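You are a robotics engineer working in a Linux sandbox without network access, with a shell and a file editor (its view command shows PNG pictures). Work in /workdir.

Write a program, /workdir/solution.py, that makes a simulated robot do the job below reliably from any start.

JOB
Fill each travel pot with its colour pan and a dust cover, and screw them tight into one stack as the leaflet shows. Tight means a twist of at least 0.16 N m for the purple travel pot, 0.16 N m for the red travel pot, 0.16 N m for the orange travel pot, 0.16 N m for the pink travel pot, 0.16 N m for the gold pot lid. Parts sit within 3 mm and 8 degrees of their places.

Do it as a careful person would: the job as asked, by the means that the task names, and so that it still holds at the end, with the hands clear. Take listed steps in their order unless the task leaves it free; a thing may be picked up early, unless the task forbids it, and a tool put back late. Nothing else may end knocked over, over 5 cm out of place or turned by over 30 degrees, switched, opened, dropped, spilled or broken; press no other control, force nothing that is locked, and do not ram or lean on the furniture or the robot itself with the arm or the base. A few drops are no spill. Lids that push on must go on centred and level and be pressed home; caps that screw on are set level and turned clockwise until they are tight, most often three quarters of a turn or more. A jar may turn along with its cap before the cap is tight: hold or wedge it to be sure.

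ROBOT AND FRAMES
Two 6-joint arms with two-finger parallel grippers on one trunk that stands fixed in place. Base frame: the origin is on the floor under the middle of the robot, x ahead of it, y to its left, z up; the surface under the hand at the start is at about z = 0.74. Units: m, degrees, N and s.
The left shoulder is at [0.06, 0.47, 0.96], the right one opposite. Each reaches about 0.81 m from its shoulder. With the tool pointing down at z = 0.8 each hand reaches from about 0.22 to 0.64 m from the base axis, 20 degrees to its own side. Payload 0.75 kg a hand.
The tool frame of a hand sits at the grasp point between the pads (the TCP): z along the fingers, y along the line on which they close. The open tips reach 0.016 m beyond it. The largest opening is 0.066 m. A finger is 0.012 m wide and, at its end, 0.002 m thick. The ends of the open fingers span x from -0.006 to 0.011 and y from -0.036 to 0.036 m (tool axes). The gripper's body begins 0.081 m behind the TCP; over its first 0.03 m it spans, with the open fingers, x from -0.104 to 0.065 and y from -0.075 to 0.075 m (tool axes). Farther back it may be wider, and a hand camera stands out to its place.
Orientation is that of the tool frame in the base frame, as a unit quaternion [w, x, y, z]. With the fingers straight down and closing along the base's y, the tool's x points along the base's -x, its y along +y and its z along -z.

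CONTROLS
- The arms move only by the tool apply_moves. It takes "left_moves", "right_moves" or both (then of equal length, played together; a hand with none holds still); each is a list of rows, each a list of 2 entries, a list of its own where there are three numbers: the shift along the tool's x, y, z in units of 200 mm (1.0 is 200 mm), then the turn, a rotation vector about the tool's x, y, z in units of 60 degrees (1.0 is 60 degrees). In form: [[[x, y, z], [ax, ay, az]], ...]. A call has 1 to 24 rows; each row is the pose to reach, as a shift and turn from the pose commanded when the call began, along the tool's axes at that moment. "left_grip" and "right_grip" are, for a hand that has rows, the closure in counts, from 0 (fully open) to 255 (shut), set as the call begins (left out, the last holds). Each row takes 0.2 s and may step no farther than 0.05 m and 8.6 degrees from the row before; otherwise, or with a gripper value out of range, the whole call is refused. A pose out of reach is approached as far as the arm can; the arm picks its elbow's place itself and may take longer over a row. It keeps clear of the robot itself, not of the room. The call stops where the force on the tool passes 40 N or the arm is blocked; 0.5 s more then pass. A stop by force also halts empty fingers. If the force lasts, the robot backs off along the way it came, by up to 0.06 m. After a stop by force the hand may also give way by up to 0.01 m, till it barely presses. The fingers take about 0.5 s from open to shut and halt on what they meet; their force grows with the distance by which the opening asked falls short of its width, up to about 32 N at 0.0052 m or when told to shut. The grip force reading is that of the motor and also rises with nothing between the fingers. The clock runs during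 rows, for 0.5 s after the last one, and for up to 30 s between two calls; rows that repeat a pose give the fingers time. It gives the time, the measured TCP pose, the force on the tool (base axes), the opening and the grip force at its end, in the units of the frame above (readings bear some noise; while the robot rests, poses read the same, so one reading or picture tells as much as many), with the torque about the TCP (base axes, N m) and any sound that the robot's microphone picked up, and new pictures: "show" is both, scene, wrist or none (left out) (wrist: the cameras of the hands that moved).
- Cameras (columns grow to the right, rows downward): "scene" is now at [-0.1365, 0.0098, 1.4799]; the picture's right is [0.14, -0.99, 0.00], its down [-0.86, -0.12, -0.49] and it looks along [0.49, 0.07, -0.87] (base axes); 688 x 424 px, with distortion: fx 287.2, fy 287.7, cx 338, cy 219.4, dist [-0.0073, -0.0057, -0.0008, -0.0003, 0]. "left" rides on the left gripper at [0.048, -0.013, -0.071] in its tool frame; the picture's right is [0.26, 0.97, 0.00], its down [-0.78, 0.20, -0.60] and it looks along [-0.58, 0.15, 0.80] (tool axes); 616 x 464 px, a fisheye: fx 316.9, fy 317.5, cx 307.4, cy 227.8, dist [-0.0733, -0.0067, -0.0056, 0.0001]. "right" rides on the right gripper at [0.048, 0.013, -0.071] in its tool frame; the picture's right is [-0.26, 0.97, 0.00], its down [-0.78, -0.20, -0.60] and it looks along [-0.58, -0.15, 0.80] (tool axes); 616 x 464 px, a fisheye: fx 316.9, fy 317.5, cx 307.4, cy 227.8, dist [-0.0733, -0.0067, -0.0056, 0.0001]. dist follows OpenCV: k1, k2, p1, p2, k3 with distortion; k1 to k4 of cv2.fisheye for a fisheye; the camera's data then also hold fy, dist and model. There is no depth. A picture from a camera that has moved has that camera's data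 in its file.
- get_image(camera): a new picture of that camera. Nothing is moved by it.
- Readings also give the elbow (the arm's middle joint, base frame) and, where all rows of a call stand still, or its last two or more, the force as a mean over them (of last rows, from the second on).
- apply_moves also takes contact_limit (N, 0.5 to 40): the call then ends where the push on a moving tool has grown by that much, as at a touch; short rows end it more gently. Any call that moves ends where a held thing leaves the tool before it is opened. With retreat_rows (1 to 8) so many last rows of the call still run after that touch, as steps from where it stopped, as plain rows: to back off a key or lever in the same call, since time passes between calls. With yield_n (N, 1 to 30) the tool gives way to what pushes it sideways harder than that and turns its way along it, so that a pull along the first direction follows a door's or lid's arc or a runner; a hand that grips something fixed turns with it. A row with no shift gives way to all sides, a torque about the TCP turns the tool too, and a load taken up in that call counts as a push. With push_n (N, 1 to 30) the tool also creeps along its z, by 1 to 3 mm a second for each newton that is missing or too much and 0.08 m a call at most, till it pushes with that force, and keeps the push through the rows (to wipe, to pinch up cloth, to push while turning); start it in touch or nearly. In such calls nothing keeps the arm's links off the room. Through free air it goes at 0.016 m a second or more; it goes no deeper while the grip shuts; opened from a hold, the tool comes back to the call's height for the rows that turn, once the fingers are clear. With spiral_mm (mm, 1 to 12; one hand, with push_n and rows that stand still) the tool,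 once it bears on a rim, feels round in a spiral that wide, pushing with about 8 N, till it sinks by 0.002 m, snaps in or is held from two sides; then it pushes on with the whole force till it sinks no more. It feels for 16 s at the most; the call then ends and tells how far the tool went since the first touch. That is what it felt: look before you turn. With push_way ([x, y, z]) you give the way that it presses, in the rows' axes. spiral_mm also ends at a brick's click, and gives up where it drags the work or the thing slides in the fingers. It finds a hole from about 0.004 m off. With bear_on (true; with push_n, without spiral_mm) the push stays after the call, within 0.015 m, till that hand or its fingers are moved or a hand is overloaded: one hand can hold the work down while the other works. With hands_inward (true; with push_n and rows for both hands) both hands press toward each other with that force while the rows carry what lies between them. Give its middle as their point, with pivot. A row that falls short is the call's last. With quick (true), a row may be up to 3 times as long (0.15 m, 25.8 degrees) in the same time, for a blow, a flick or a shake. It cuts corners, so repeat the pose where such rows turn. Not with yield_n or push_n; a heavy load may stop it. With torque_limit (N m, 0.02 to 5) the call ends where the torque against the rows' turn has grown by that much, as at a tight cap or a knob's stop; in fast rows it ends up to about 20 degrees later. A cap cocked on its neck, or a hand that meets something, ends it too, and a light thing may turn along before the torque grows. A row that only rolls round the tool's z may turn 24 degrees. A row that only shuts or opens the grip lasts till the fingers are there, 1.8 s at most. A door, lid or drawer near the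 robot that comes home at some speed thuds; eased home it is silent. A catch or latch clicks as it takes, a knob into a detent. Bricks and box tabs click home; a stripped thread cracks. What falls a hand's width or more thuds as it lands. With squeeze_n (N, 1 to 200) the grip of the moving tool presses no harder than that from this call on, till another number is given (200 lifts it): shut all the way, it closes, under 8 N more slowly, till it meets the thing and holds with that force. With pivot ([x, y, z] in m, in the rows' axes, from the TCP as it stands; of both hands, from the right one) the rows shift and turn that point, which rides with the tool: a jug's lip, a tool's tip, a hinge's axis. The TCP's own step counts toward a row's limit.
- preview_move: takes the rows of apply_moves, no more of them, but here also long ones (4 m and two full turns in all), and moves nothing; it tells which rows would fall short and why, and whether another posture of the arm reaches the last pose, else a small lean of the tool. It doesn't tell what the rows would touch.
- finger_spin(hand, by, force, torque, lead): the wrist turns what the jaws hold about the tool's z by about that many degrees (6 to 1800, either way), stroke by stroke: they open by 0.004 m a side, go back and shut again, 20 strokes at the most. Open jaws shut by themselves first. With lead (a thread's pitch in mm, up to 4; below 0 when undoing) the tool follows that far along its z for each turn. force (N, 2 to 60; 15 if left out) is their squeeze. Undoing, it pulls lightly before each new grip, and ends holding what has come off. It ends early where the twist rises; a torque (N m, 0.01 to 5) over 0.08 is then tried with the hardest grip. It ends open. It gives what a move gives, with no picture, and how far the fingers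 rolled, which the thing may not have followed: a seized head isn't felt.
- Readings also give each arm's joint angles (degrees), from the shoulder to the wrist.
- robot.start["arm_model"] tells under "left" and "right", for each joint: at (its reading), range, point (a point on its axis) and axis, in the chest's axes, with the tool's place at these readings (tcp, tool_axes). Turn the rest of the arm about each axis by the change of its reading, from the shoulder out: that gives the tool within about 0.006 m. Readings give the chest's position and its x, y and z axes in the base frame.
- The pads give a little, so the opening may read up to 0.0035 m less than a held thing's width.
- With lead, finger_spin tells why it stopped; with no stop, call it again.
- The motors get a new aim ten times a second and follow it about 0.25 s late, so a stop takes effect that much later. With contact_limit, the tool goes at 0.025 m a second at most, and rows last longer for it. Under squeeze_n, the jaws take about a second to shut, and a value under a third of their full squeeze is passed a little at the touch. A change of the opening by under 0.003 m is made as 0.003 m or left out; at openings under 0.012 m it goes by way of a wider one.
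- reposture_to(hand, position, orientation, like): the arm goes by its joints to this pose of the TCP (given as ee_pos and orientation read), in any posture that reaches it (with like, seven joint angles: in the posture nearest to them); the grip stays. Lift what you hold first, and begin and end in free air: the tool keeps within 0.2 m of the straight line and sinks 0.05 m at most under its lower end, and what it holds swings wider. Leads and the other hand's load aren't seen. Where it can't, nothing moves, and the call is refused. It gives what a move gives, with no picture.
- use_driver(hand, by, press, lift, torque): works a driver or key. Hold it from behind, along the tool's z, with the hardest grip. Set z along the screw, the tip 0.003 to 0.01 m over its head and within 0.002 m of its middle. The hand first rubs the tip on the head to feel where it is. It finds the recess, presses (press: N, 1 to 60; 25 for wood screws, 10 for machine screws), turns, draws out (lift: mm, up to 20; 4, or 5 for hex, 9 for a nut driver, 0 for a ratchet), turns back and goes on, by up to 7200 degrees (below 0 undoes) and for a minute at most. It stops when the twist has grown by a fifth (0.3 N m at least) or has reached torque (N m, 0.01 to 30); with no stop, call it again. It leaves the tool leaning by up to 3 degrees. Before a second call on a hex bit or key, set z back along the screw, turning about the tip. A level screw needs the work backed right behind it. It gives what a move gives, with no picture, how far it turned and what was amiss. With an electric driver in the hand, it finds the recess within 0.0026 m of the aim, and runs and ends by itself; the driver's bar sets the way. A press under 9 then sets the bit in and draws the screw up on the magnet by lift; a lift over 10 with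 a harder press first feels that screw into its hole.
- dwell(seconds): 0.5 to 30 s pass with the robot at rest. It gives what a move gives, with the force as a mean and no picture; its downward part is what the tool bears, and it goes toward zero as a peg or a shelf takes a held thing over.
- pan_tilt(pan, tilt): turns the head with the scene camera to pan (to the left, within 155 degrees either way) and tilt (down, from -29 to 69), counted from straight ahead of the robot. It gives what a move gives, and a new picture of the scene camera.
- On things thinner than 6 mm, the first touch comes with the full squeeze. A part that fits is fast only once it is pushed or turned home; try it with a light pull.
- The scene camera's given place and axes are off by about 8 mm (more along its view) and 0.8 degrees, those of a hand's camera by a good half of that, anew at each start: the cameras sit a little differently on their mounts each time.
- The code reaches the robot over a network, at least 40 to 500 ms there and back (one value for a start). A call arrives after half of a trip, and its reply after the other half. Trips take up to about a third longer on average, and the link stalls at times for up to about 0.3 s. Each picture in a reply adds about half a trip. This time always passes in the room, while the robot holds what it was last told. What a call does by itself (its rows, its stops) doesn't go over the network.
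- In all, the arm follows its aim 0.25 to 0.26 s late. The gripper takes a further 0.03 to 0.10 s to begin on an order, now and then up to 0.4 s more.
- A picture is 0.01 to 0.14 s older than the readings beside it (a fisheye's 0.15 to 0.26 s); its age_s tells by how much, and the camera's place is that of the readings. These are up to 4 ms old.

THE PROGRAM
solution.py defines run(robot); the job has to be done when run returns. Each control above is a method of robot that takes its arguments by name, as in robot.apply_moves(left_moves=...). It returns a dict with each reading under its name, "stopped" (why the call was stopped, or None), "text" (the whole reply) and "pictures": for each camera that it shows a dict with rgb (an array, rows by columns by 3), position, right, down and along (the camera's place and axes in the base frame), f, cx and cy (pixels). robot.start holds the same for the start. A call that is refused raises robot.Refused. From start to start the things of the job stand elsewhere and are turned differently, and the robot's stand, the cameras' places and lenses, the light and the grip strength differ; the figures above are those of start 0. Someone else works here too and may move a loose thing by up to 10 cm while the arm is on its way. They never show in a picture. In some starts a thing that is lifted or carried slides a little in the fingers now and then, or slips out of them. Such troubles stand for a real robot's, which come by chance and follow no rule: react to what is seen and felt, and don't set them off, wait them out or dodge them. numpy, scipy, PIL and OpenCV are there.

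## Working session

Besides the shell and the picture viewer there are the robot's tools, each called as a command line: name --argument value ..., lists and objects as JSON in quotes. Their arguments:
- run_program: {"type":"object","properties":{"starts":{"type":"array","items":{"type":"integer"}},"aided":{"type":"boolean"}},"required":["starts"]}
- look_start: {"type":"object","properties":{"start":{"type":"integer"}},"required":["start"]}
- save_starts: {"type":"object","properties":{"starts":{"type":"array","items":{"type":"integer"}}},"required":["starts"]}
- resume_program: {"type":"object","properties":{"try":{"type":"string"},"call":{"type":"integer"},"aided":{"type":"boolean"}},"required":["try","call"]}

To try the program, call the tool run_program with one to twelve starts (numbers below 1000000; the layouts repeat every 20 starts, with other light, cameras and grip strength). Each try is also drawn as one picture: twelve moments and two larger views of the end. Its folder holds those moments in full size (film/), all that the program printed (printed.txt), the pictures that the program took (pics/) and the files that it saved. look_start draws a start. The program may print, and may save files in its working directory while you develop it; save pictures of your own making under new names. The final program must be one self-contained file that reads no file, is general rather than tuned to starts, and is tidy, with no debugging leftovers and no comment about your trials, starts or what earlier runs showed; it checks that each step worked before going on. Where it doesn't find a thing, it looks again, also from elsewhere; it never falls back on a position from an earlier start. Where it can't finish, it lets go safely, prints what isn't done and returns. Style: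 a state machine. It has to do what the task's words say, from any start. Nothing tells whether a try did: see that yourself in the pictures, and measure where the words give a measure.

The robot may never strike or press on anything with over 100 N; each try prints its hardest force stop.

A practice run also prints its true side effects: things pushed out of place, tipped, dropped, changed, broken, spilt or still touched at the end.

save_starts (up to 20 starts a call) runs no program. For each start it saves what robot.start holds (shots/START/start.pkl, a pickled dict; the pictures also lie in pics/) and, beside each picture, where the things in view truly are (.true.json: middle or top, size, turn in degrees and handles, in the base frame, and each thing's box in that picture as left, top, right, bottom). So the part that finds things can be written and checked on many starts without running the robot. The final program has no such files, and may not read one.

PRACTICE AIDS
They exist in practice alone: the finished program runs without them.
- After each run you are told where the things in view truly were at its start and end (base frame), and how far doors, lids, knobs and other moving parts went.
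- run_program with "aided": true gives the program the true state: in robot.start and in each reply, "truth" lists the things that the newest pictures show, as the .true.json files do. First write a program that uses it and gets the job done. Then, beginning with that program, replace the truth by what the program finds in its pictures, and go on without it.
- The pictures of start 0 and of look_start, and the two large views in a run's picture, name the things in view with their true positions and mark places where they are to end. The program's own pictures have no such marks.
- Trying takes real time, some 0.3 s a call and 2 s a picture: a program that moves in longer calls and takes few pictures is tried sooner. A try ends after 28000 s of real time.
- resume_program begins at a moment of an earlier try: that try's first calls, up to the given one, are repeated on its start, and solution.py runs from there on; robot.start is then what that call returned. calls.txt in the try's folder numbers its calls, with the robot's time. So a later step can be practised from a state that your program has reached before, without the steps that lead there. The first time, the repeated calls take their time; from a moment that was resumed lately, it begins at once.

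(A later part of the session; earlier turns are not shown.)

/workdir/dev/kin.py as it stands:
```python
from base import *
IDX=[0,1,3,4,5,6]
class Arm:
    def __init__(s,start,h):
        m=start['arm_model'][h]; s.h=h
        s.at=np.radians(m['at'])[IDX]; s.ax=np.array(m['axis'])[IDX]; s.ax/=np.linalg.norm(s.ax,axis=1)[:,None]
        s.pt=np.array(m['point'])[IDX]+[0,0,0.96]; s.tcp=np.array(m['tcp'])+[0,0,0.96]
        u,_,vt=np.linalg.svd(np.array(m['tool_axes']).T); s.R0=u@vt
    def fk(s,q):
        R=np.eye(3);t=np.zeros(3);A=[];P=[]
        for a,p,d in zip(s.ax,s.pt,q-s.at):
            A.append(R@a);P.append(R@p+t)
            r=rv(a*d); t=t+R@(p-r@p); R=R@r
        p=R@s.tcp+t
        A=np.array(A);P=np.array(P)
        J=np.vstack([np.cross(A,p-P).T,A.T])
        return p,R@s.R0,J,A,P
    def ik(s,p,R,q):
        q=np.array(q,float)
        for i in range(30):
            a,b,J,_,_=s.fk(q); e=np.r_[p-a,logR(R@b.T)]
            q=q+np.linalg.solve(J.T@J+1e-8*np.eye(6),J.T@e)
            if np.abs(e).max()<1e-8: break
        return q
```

```bash
cd /workdir; cat dev/ba1.py; cat dev/ba2.py; cat dev/e6.py; cat dev/plot.py; cat dev/sheet.py
```

```text
import sys,json; sys.path.insert(0,'dev')
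from cam import *
from kin import *
from scipy.optimize import least_squares
from scipy.sparse import lil_matrix
DIM=dict(pot_rn=0.022,pot_ri=0.019,pot_h=0.0315,pot_hb=0.0255,pot_r=0.025,pan_r=0.0175,pan_h=0.011,cov_r=0.0185,cov_h=0.001,lid_r=0.025)
def shape(kind,D):
    if kind in('pot','black'):
        solid=[(0,D['pot_r'],0,D['pot_hb']),(D['pot_ri'],D['pot_rn'],0,D['pot_h'])]
        c=[(D['pot_rn'],D['pot_h']),(D['pot_ri'],D['pot_h']),(D['pot_r'],D['pot_hb']),(D['pot_r'],0)]
        return c,solid
    if kind=='pan': return [(D['pan_r'],D['pan_h'])],[]
    if kind=='cover': return [(D['cov_r'],D['cov_h'])],[(0,0.006,0,0.010)]
def kind_of(n):
    return 'black' if 'black' in n else 'pot' if 'travel' in n else 'pan' if 'colour pan' in n else 'cover' if 'cover' in n else None
def model(kind,D,C,n=60):
    cs,solid=shape(kind,D); a=np.linspace(0,2*np.pi,n,endpoint=False)
    cid=np.repeat(np.arange(len(cs)),n); ang=np.tile(a,len(cs)); rz=np.array(cs)[cid]
    P=np.stack([rz[:,0]*np.cos(ang),rz[:,0]*np.sin(ang),rz[:,1]],-1)
    d=C-P; d/=np.linalg.norm(d,axis=1)[:,None]
    Q=P[:,None]+d[:,None]*np.linspace(0.001,0.045,45)[None,:,None]; rr=np.hypot(Q[...,0],Q[...,1]); ok=np.ones(len(P),bool)
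    for r0,r1,z0,z1 in solid: ok&=~((rr>r0-0.0003*(r0==0))&(rr<r1+0.0000)&(Q[...,2]>z0)&(Q[...,2]<z1)).any(1)
    facing=(d[:,0]*np.cos(ang)+d[:,1]*np.sin(ang))
    if kind in('pot','black'):
        ok&=~((cid==3)&(facing<0.15))
        ok&=~((cid==2)&(facing>0.0))
        # rim outer: only where it is the silhouette against the table
        t=(D['pot_h']-D['pot_hb'])/d[:,2]; sh=np.hypot(P[:,0]-d[:,0]*t,P[:,1]-d[:,1]*t)
        ok&=~((cid==0)&((facing>0)|(sh<D['pot_r']+0.0005)))
        if kind=='black': ok&=cid!=1
    return cid[ok],ang[ok]
def points(kind,D,cid,ang):
    rz=np.array(shape(kind,D)[0])[cid]
    return np.stack([rz[:,0]*np.cos(ang),rz[:,0]*np.sin(ang),rz[:,1]],-1)
def prep(C):
    im=C.rgb.astype('f4'); C.im=cv2.GaussianBlur(im,(0,0),0.7)
    g=cv2.GaussianBlur(im,(0,0),1.2); gx=cv2.Sobel(g,-1,1,0)/8;gy=cv2.Sobel(g,-1,0,1)/8
    C.S=np.stack([(gx*gx).sum(2),(gx*gy).sum(2),(gy*gy).sum(2)],-1)
def samp(im,uv): return cv2.remap(im,uv[...,0].astype('f4'),uv[...,1].astype('f4'),cv2.INTER_LINEAR,borderMode=cv2.BORDER_REPLICATE)
def edge(C,uv,nr,L,mode='grad'):
    t=np.arange(-L-1,L+1.01,0.5); pr=samp(C.im,uv[:,None]+nr[:,None]*t[None,:,None])
    if mode=='ridge':
        m=pr.min(2); g=m[:,2:-2]*1.0-0.25*(m[:,:-4]+m[:,4:]); g=g-g.min(1)[:,None]
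    else: g=np.linalg.norm(pr[:,3:-1]-pr[:,1:-3],axis=2)
    t=t[2:-2]; k=np.argmax(g*np.exp(-0.5*(t/L)**2),1); i=np.arange(len(uv))
    for _ in range(2):
        k=np.clip(k,1,len(t)-2); k=k+np.argmax(np.stack([g[i,k-1],g[i,k],g[i,k+1]],1),1)-1
    ok=(k>0)&(k<len(t)-1); k=np.clip(k,1,len(t)-2); a,b,c=g[i,k-1],g[i,k],g[i,k+1]
    off=t[k]+0.25*np.clip((a-c)/np.minimum(a-2*b+c,-1e-6),-1,1)
    return off,b*ok
def normals(C,P,ang,p,R):
    uv=C.proj(P,p,R); T=np.stack([-np.sin(ang),np.cos(ang),0*ang],-1); t=C.proj(P+T*1e-4,p,R)-uv; t/=np.linalg.norm(t,axis=1)[:,None]
    return uv,np.stack([-t[:,1],t[:,0]],-1)
def fmask(rgbs):
    m=np.percentile(np.array([r.max(2) for r in rgbs]),85,axis=0)<75
    m=cv2.morphologyEx(m.astype('u1'),cv2.MORPH_OPEN,np.ones((3,3)))
    return cv2.dilate(m,np.ones((11,11)))>0
def free(C,uv):
    u=np.round(uv).astype(int); ok=(u[:,0]>4)&(u[:,0]<611)&(u[:,1]>4)&(u[:,1]<459)
    ok[ok]=~C.mask[u[ok,1],u[ok,0]]; return ok
def coarse(C,objs,p,R,L):
    out=[]
    for k,(kind,xy) in enumerate(objs):
        o=np.r_[xy,0.74]; c=(o-p)@R
        if c[2]<0.5*np.linalg.norm(c) or np.linalg.norm(c)>0.42 or (p-o)[2]/np.linalg.norm(c)<0.35: continue
        cid,ang=model(kind,DIM,p-o,36); uv,nr=normals(C,points(kind,DIM,cid,ang)+o,ang,p,R)
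        if free(C,uv).mean()<0.8: continue
        out.append((uv,nr))
    if not out: return None
    uv=np.concatenate([o[0] for o in out]);nr=np.concatenate([o[1] for o in out])
    return out
def shift(C,uv,nr,L):
    g=np.mgrid[-L:L+1,-L:L+1].reshape(2,-1).T[:,::-1]
    S=samp(C.S,uv[:,None]+g[None]); v=np.sqrt(np.maximum(S[...,0]*nr[:,:1]**2+2*S[...,1]*nr[:,:1]*nr[:,1:]+S[...,2]*nr[:,1:]**2,0))
    w=np.sqrt(np.maximum(S[...,0]*nr[:,1:]**2-2*S[...,1]*nr[:,:1]*nr[:,1:]+S[...,2]*nr[:,:1]**2,0))
    sc=np.minimum(np.maximum(v-w,0),10).mean(0); k=sc.argmax(); return g[k],sc[k]
def pnp(C,P,uv,nr,p,R,p0,R0,w=1):
    def res(x):
        pp=p+x[:3];RR=rv(x[3:])@R
        return np.r_[((C.proj(P,pp,RR)-uv)*nr).sum(1)*w,(pp-p0)/0.01,logR(RR@R0.T)/0.05]
    x=least_squares(res,np.zeros(6),loss='soft_l1',f_scale=0.7).x
    return p+x[:3],rv(x[3:])@R
def measure(C,objs,p,R,L):
    obs=[]
    for k,(kind,xy) in enumerate(objs):
        o=np.r_[xy,0.74]; c=(o-p)@R
        if c[2]<0.5*np.linalg.norm(c) or np.linalg.norm(c)>0.42 or (p-o)[2]/np.linalg.norm(c)<0.35: continue
        cid,ang=model(kind,DIM,p-o,int(np.clip(8/np.linalg.norm(c),20,60))); P=points(kind,DIM,cid,ang)+o
        uv,nr=normals(C,P,ang,p,R); ok=free(C,uv)
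        if ok.mean()<0.6: continue
        off,s=edge(C,uv,nr,L,'ridge' if kind=='pan' else 'grad'); ok&=s>5
        obs.append((k,cid[ok],ang[ok],(uv+nr*off[:,None])[ok],nr[ok],P[ok]))
    return obs
def load(run,s,h):
    L=pickle.load(open(f'runs/{run}_start{s}/log.pkl','rb'))
    T={}
    for t,r,c in L:
        for x in r.get('truth') or []:
            if kind_of(x['name']): T[tuple(x['centre'])]=x
    objs=[(kind_of(x['name']),np.array(x['centre'][:2])) for x in T.values()]
    V=[]
    for t,r,c in L:
        if h in r.get('pictures',{}) and r[h+'_gripper_width']>0.065:
            C=Cam(r['pictures'][h]);C.r=r;C.cmd=c[h];prep(C);V.append(C)
    m=fmask([C.rgb for C in V])
    for C in V: C.mask=m
    return objs,V
def init(C,objs):
    p,R=C.p,C.R
    for L in (22,6):
        out=coarse(C,objs,p,R,L)
        if out is None or len(out)<3: return False
        # per-object shift -> pnp
        P=[];U=[];N=[]
        for uv,nr in out:
            d,sc=shift(C,uv,nr,L)
            if sc<3.5: continue
            c=uv.mean(0); ray=R@C.rayc(c); X=p+ray*(0.75-p[2])/ray[2]
            P+=[X,X];U+=[c+d,c+d];N+=[[1,0],[0,1]]
        if len(P)<6: return False
        p,R=pnp(C,np.array(P),np.array(U),np.array(N),p,R,C.p,C.R,0.7)
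    for L in (4,3):
        obs=measure(C,objs,p,R,L)
        p,R=pnp(C,np.concatenate([o[5] for o in obs]),np.concatenate([o[3] for o in obs]),np.concatenate([o[4] for o in obs]),p,R,C.p,C.R)
    C.tp,C.tR=p,R; return True
def bundle(V,objs,freeD=(),lens=True):
    objs0=[o[1].copy() for o in objs]; objs=list(objs); f0=V[0].f.copy();c0=V[0].c.copy(); D=dict(DIM); ln=np.zeros(4);k0=V[0].k.copy()
    for it in range(2):
        O=[measure(C,objs,C.tp,C.tR,2.5) for C in V]
        no=len(objs);nd=len(freeD); ng=2*no+nd+4
        def res_view(i,x,g):
            C=V[i]; DD=dict(D)
            for n,v in zip(freeD,g[2*no:2*no+nd]): DD[n]=D[n]+v
            l=ln+g[-4:]; C.f=f0*(1+l[0]); C.c=c0+l[1:3]*317; C.k=k0+[l[3],0,0,0]
            P=np.concatenate([points(objs[o[0]][0],DD,o[1],o[2])+np.r_[objs[o[0]][1]+g[2*o[0]:2*o[0]+2],0.74] for o in O[i]])
            return ((C.proj(P,C.tp+x[:3],rv(x[3:])@C.tR)-np.concatenate([o[3] for o in O[i]]))*np.concatenate([o[4] for o in O[i]])).sum(1)
        X=np.zeros((len(V),6));g=np.zeros(ng)
        for gi in range(3):
            n=ng+6*len(V);H=np.zeros((n,n));b=np.zeros(n);rs=[]
            for i in range(len(V)):
                r=res_view(i,X[i],g); J=np.zeros((len(r),ng+6)); seen={o[0] for o in O[i]}
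                for j in range(ng):
                    if j<2*no and j//2 not in seen: continue
                    e=np.zeros(ng);e[j]=1e-6;J[:,j]=(res_view(i,X[i],g+e)-r)/1e-6
                for j in range(6):
                    e=np.zeros(6);e[j]=1e-6;J[:,ng+j]=(res_view(i,X[i]+e,g)-r)/1e-6
                w=1/(1+(r/0.5)**2)/0.8**2; idx=np.r_[np.arange(ng),ng+6*i+np.arange(6)]
                H[np.ix_(idx,idx)]+=J.T@(J*w[:,None]);b[idx]+=J.T@(w*r);rs.append(r)
            pw=np.r_[np.full(2*no,1/0.0003**2),np.full(nd,1/0.002**2),np.full(4,1/(0.02 if lens else 1e-6)**2),np.full(6*len(V),1/0.1**2)]
            pr=np.r_[(np.array([o[1] for o in objs])-objs0).ravel()+g[:2*no],g[2*no:2*no+nd],ln+g[-4:],X.ravel()]
            d=-np.linalg.solve(H+np.diag(pw),b+pw*pr); g+=d[:ng];X+=d[ng:].reshape(-1,6)
        for C,x in zip(V,X): C.tp=C.tp+x[:3];C.tR=rv(x[3:])@C.tR
        objs=[(k,xy+g[2*i:2*i+2]) for i,(k,xy) in enumerate(objs)]; ln=ln+g[-4:]
        for n,v in zip(freeD,g[2*no:2*no+nd]): D[n]+=v
        for C in V: C.f=f0*(1+ln[0]);C.c=c0+ln[1:3]*317;C.k=k0+[ln[3],0,0,0]
    for C,r,o in zip(V,rs,O): C.med=np.median(abs(r));C.nobj=len(o)
    return objs,D,ln
if __name__=='__main__':
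    out={}
    for run,s in [('004',0),('004',5)]+[('009',s) for s in (1,2,3,4,7,10,11,14,15,19)]:
        for h in ('right','left'):
            objs,V=load(run,s,h); V=[C for C in V if init(C,objs)]
            fd=[k for k in DIM if k not in('lid_r','cov_h')]
            o2,D,ln=bundle(V,objs,fd)
            print(s,h,len(V),'med %.2f max %.2f'%(np.median([C.med for C in V]),max(C.med for C in V)),' '.join('%.2f'%(D[k]*1000) for k in fd),'lens',np.round(ln*[100,317,317,100],2),flush=True)
            out[s,h]=dict(objs=o2,ln=ln,V=[dict(tp=C.tp,tR=C.tR,p=C.p,R=C.R,med=C.med,nobj=C.nobj,r={k:v for k,v in C.r.items() if k not in('pictures','truth')},cmd=C.cmd) for C in V])
    print(fd)
    pickle.dump(out,open('dev/ba1.pkl','wb'))
import sys; sys.path.insert(0,'dev')
from kin import *
from scipy.optimize import least_squares
out=pickle.load(open('dev/ba1.pkl','rb'))
def fk0(h,q):
    sg=1 if h=='right' else -1
    ax=np.array([[0,0,sg],[0,1,0],[0,1,0],[0,0,sg],[0,1,0],[0,0,sg]],float); y=-0.47*sg
    pt=np.array([[0.06,y,0.912],[0.06,y,0.96],[0.11955,y,1.26],[0.11955,y,1.46],[0.11955,y,1.56],[0.11955,y,1.6648]])
    A=Arm.__new__(Arm);A.at=np.zeros(6);A.ax=ax;A.pt=pt;A.tcp=np.array([0.11955,y,1.7597]);A.R0=np.eye(3)
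    return A
M={}
for h in ('left','right'):
    ms=[];
    for (s,hh),d in out.items():
        if hh!=h: continue
        for v in d['V']:
            R=q2R(v['r'][h+'_orientation']);t=np.array(v['r'][h+'_ee_pos'])
            ms.append(np.r_[R.T@(v['p']-t),logR(R.T@v['R'])])
    m=np.mean(ms,0);M[h]=(m[:3],rv(m[3:]));print(h,m,np.std(ms,0),'\n',rv(m[3:]))
rows={}
for (s,h),d in out.items():
    A=fk0(h,None); Jm=[];E=[];info=[]
    for v in d['V']:
        if v['med']>0.3 or v['nobj']<3: continue
        r=v['r'];R=v['R']@M[h][1].T; t=v['p']-R@M[h][0]
        q=A.ik(t,R,np.radians(r[h+'_joint angles'])[IDX]); _,_,J,ax,P=A.fk(q)
        Jc=np.vstack([np.cross(ax,v['p']-P).T,ax.T])
        e=np.r_[v['tp']-v['p'],logR(v['tR']@v['R'].T)]
        Jmount=np.block([[R,np.zeros((3,3))],[np.zeros((3,3)),R]])
        info.append(dict(Jc=Jc,Jm=Jmount,e=e,q=q,ax=ax,P=P,t=t,R=R,qr=np.radians(r[h+'_joint angles'])[IDX],qc=A.ik(*v['cmd'],q)))
    rows[s,h]=info
pickle.dump(rows,open('dev/ba2.pkl','wb'))
print('q-qr',np.degrees(np.mean([i['q']-i['qr'] for r in rows.values() for i in r],0)),np.degrees(np.std([i['q']-i['qr'] for r in rows.values() for i in r],0)))
W=np.array([1/0.0005]*3+[1/0.003]*3)
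for k,info in rows.items():
    if len(info)<6: continue
    J=np.vstack([np.hstack([i['Jc'],i['Jm']])*W[:,None] for i in info]);e=np.concatenate([i['e']*W for i in info])
    pr=np.r_[[1/0.03]*6,[1/0.004]*3,[1/0.01]*3]
    x=np.linalg.solve(J.T@J+np.diag(pr**2),J.T@e); r=((e-J@x).reshape(-1,6)/W)
    print(k,len(info),'dq',np.round(np.degrees(x[:6]),1),'m',np.round(x[6:9]*1000,1),np.round(np.degrees(x[9:]),1),'res',np.round(r[:,:3].std(0)*1000,1),np.round(np.degrees(r[:,3:].std(0)),2))
def run(robot):
    b=B(robot)
    T=robot.start['truth']
    park={'left':[0.25,0.40,1.02],'right':[0.25,-0.40,1.02]}
    for h in park: b.go(h,park[h],reach_pose(h,park[h]))
    r=robot.pan_tilt(pan=0,tilt=50); b.rec(r,'scene')
    for h,sg in (('right',-1),('left',1)):
        p=np.array([0.42,sg*0.07,0.89]); R=reach_pose(h,p,0,0,0.6)
        b.go(h,p,R,hold=2)
        for g in (64,128,192,255,0):
            b.go(h,p,R,hold=5,show='wrist',**{h+'_grip':g}); b.log[-1]=('finger',)+b.log[-1][1:]
            print(h,g,b.last[h+'_gripper_width'],b.last[h+'_finger_force'])
        for roll in (-160,-100,-40,40,100,160):
            b.go(h,p,R@Rz(roll/2)) if roll==-160 else None
            b.go(h,p,R@Rz(roll),hold=2,show='wrist'); b.log[-1]=('roll',)+b.log[-1][1:]
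        b.go(h,p,R@Rz(60))
        for p,t in (([0.34,sg*0.02,0.85],0),([0.50,sg*0.12,0.85],0),([0.52,0,0.86],30),([0.40,sg*0.05,0.95],55)):
            b.go(h,p,reach_pose(h,p,0,t,0.61),hold=2,show='wrist'); b.log[-1]=('pose',)+b.log[-1][1:]
        b.go(h,park[h],reach_pose(h,park[h]))
    b.save()
import numpy as np,cv2
COL=[(200,0,0),(0,0,220),(0,150,0),(0,150,220),(200,0,200),(150,150,0),(0,0,0),(120,120,120)]
def panel(series,title='',W=330,H=280,line=False,ylim=None,xlim=None):
    im=np.full((H,W,3),255,np.uint8)
    xs=np.concatenate([np.asarray(s[0],float) for s in series]);ys=np.concatenate([np.asarray(s[1],float) for s in series])
    x0,x1=xlim or (np.nanmin(xs),np.nanmax(xs));y0,y1=ylim or (np.nanmin(ys),np.nanmax(ys))
    if x1==x0:x1+=1
    if y1==y0:y1+=1
    fx=lambda x:int(45+(x-x0)/(x1-x0)*(W-55)); fy=lambda y:int(H-22-(y-y0)/(y1-y0)*(H-44))
    def ticks(a,b):
        st=10**np.floor(np.log10((b-a)/3)); st*= 5 if (b-a)/st>20 else 2 if (b-a)/st>8 else 1
        return np.arange(np.ceil(a/st),np.floor(b/st)+1)*st
    for t in ticks(x0,x1):
        cv2.line(im,(fx(t),20),(fx(t),H-20),(150,)*3 if abs(t)<1e-12 else (225,)*3);cv2.putText(im,f'{t:.4g}',(fx(t)-10,H-6),0,0.35,(0,0,0))
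    for t in ticks(y0,y1):
        cv2.line(im,(42,fy(t)),(W-8,fy(t)),(150,)*3 if abs(t)<1e-12 else (225,)*3);cv2.putText(im,f'{t:.4g}',(2,fy(t)+4),0,0.35,(0,0,0))
    for k,s in enumerate(series):
        pts=[(fx(x),fy(y)) for x,y in zip(*s[:2]) if np.isfinite(x) and np.isfinite(y)]
        for p in pts: cv2.circle(im,p,2,COL[k%8],-1)
        if line and len(pts)>1: cv2.polylines(im,[np.array(pts,np.int32)],False,COL[k%8],1,cv2.LINE_AA)
    cv2.putText(im,title,(45,14),0,0.45,(0,0,0));return im
def grid(ps,cols,out='/workdir/view/a.png'):
    while len(ps)%cols: ps=ps+[ps[0]*0+255]
    cv2.imwrite(out,np.vstack([np.hstack(ps[i:i+cols]) for i in range(0,len(ps),cols)]))
import sys,cv2,numpy as np,glob,os
def sheet(ims,cols,out,scale=1,labels=None):
    ims=[cv2.resize(i,None,fx=scale,fy=scale,interpolation=cv2.INTER_CUBIC if scale>1 else cv2.INTER_AREA) for i in ims]
    H=max(i.shape[0] for i in ims);W=max(i.shape[1] for i in ims)
    o=[]
    for k,i in enumerate(ims):
        z=np.zeros((H,W,3),np.uint8); z[:i.shape[0],:i.shape[1]]=i
        if labels: cv2.putText(z,str(labels[k]),(3,14),0,0.5,(0,0,0),3);cv2.putText(z,str(labels[k]),(3,14),0,0.5,(0,255,255),1)
        o.append(z)
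    while len(o)%cols: o.append(o[0]*0)
    cv2.imwrite(out,np.vstack([np.hstack(o[i:i+cols]) for i in range(0,len(o),cols)]))
if __name__=='__main__':
    cols=int(sys.argv[1]);sc=float(sys.argv[2]);fs=sys.argv[3:]
    sheet([cv2.imread(f) for f in fs],cols,'/workdir/view/a.png',sc,[os.path.basename(f)[:-4] for f in fs])
```

View /workdir/start0/pics/000_scene.png

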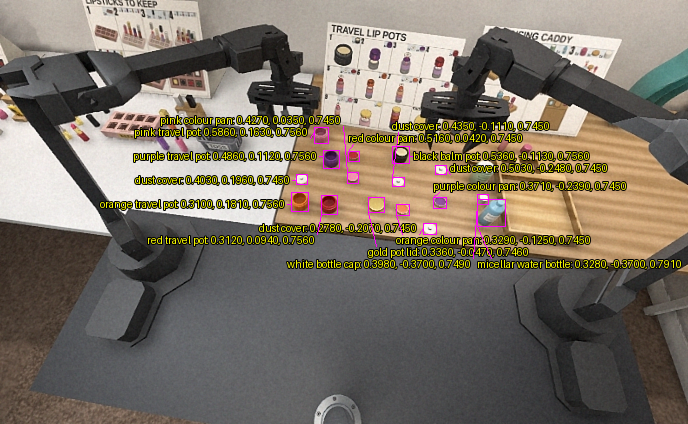

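```bash
cd /workdir; cat dev/e3.py; echo -----; cat dev/e4.py; echo ----; tail -n 30 runs/005_start1/calls.txt | cut -c1-220; ls runs/005_start1; tail -n 25 runs/005_start1/printed.txt | cut -c1-260
```

```text
def run(robot):
    b=B(robot); h='right'; N=('purple travel','black balm')
    b.go('left',[0.25,0.40,1.02],DOWN)
    P=np.array(find(robot.start,'purple travel')['centre']); K=np.array(find(robot.start,'black balm')['centre'])
    R=reach_pose(h,[*P[:2],0.8],0,0)
    servo(b,h,[*P[:2],0.82],R); brief(b,h,'above')
    r=robot.get_image(camera='right'); print(r.keys()); print(r['text'])
    servo(b,h,[*P[:2],0.765],R); snap(b,h); brief(b,h,'down',N)
    b.go(h,*b.cmd[h],hold=3,right_grip=255,show='wrist'); brief(b,h,'grip',N)
    servo(b,h,[*P[:2],0.82],R); snap(b,h); brief(b,h,'lift',N)
    g=np.array([*K[:2],0.812])
    for i in range(4):
        servo(b,h,g,R); snap(b,h); brief(b,h,'over',N)
        e=K-np.array(find(b.last,'purple travel')['centre']); e[2]=0
        if np.abs(e).max()<0.0006: break
        g=b.pose(h)[0]+e; g[2]=0.803
    for i in range(10):
        b.go(h,b.cmd[h][0]-[0,0,0.004],b.cmd[h][1],hold=2,show='wrist'); brief(b,h,'lower',N)
        if b.last[h+'_wrist_force'][2]>9: break
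    b.save()
-----
def run(robot):
    b=B(robot); h='right'; N=('purple travel','black balm')
    def turn(deg,n,dz=0,**kw):
        rows=[[[0,0,dz*(i+1)/n/0.2],[0,0,deg*(i+1)/n/60]] for i in range(n)]
        r=robot.apply_moves(right_moves=rows,**kw); b.rec(r); b.cmd[h]=b.pose(h); return r
    def rep(tag):
        r=b.last; P=find(r,N[0]);K=find(r,N[1])
        s=f"{tag} p {r[h+'_ee_pos']} F {r[h+'_wrist_force']} Mz {r[h+'_moment'][2]} q7 {r[h+'_joint angles'][6]} w {r[h+'_gripper_width']}"
        if P and K: s+=f" | {P['centre']} t{P['tilt']} {K['centre']} t{K['tilt']} yaw {P['yaw']} {K['yaw']} rel {(K['yaw']-P['yaw'])%360}"
        print(s,r['stopped'] or '',r.get('sound',''))
    for k in range(4):
        for i in range(3 if k==0 else 7):
            turn(45,6,show='wrist'); rep('turn')
        if k==3: break
        dz=(0.010,0.012,0.02)[k]
        turn(0,2,-dz if k==0 else -last); rep('up')
        turn(0,3,right_grip=0)
        turn(-160,10); turn(-155,10)
        turn(0,4,right_grip=255,show='wrist'); rep('shut')
        last=dz+0.004
        turn(0,3,last,show='wrist'); rep('press')
    b.save()
----
21 24.5 s apply_moves
22 25.5 s apply_moves
23 26.5 s apply_moves
24 27.5 s apply_moves
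25 28.5 s apply_moves
26 28.6 s get_image
27 29.7 s apply_moves
28 30.7 s apply_moves
29 31.7 s apply_moves
30 32.7 s apply_moves
31 33.7 s apply_moves
32 33.9 s get_image
33 34.9 s apply_moves
34 35.9 s apply_moves
35 37.0 s apply_moves
36 38.0 s apply_moves
37 39.0 s apply_moves
38 39.1 s get_image
39 40.1 s apply_moves
40 41.2 s apply_moves
41 42.2 s apply_moves
42 43.2 s apply_moves
43 44.2 s apply_moves
44 44.3 s get_image
45 45.6 s apply_moves
46 46.9 s apply_moves
47 48.1 s apply_moves
48 49.4 s apply_moves
49 50.7 s apply_moves
50 52.0 s apply_moves
calls.txt
film
film.png
log.pkl
pics
printed.txt
solution.py
      black balm: [0.333, -0.113, 0.756] yaw 122.0 tilt 0 z [0.74, 0.771] ['taken'] 
[39.0] over p [ 0.3356 -0.1141  0.8038] e [1.86 2.76 2.88] de [ 0.1 -0.4  0.3] F [1.7, 2.0, 1.1] M [0.07, -0.13, 0.03] w 0.0488 gf 24.1 q7 14.3
      purple travel: [0.334, -0.11, 0.797] yaw -106.0 tilt 1 z [0.781, 0.813]
      black balm: [0.333, -0.113, 0.756] yaw 122.0 tilt 0 z [0.74, 0.771] ['taken'] 
[44.2] over p [ 0.3334 -0.1192  0.8005] e [ 0.16 -2.42 -5.06] de [-0.8  0.1 -0.1] F [1.5, 0.2, -4.3] M [0.21, -0.24, 0.04] w 0.0488 gf 24.7 q7 14.8
      purple travel: [0.331, -0.115, 0.794] yaw -106.0 tilt 0 z [0.778, 0.81]
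      black balm: [0.333, -0.113, 0.756] yaw 122.0 tilt 0 z [0.74, 0.771] ['taken'] 
[45.6] lower p [ 0.3337 -0.1187  0.8007] e [ 0.46 -1.92 -0.86] de [-0.6 -0.  -0.1] F [2.3, 2.2, 0.0] M [-0.25, 0.1, 0.02] w 0.0488 gf 23.6 q7 14.8
      purple travel: [0.332, -0.114, 0.794] yaw -106.0 tilt 1 z [0.778, 0.81]
      black balm: [0.333, -0.113, 0.756] yaw 122.0 tilt 0 z [0.74, 0.771]  
[46.9] lower p [ 0.3347 -0.1169  0.8007] e [ 1.46 -0.12  3.14] de [-0.3 -0.3 -0.2] F [-0.1, -0.2, 2.4] M [-0.22, 0.06, 0.03] w 0.0488 gf 24.2 q7 14.8
      purple travel: [0.333, -0.113, 0.794] yaw -106.0 tilt 1 z [0.778, 0.81]
      black balm: [0.333, -0.113, 0.756] yaw 122.0 tilt 0 z [0.74, 0.771]  
[48.1] lower p [ 0.3355 -0.1162  0.7986] e [2.26 0.58 5.04] de [-0.1 -0.5 -0.2] F [1.0, -0.2, 3.1] M [-0.24, 0.1, 0.05] w 0.0488 gf 24.3 q7 14.8
      purple travel: [0.333, -0.112, 0.792] yaw -106.0 tilt 1 z [0.775, 0.808]
      black balm: [0.333, -0.113, 0.756] yaw 122.0 tilt 0 z [0.74, 0.771]  
[49.4] lower p [ 0.3358 -0.1159  0.7943] e [2.56 0.88 4.74] de [-0.1 -0.5 -0. ] F [-0.3, 0.5, 4.1] M [-0.23, 0.13, 0.03] w 0.0488 gf 24.1 q7 14.8
      purple travel: [0.334, -0.111, 0.788] yaw -106.0 tilt 1 z [0.771, 0.804]
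      black balm: [0.333, -0.113, 0.756] yaw 122.0 tilt 0 z [0.74, 0.772]  
[50.7] lower p [ 0.3361 -0.1155  0.7923] e [2.86 1.28 6.74] de [ 0.1 -0.5 -0. ] F [-1.1, -1.2, 7.6] M [-0.35, 0.16, 0.01] w 0.0488 gf 24.1 q7 14.8
      purple travel: [0.334, -0.111, 0.786] yaw -106.0 tilt 1 z [0.769, 0.802]
      black balm: [0.334, -0.111, 0.756] yaw 122.0 tilt 1 z [0.74, 0.772]  
[52.0] lower p [ 0.3371 -0.1143  0.7921] e [ 3.86  2.48 10.54] de [ 0.5 -0.7 -0.2] F [-1.0, -1.9, 13.8] M [-0.5, 0.03, -0.04] w 0.0488 gf 24.4 q7 14.8
      purple travel: [0.335, -0.11, 0.785] yaw -106.0 tilt 1 z [0.769, 0.802]
      black balm: [0.335, -0.11, 0.756] yaw 122.0 tilt 1 z [0.74, 0.772]  
```

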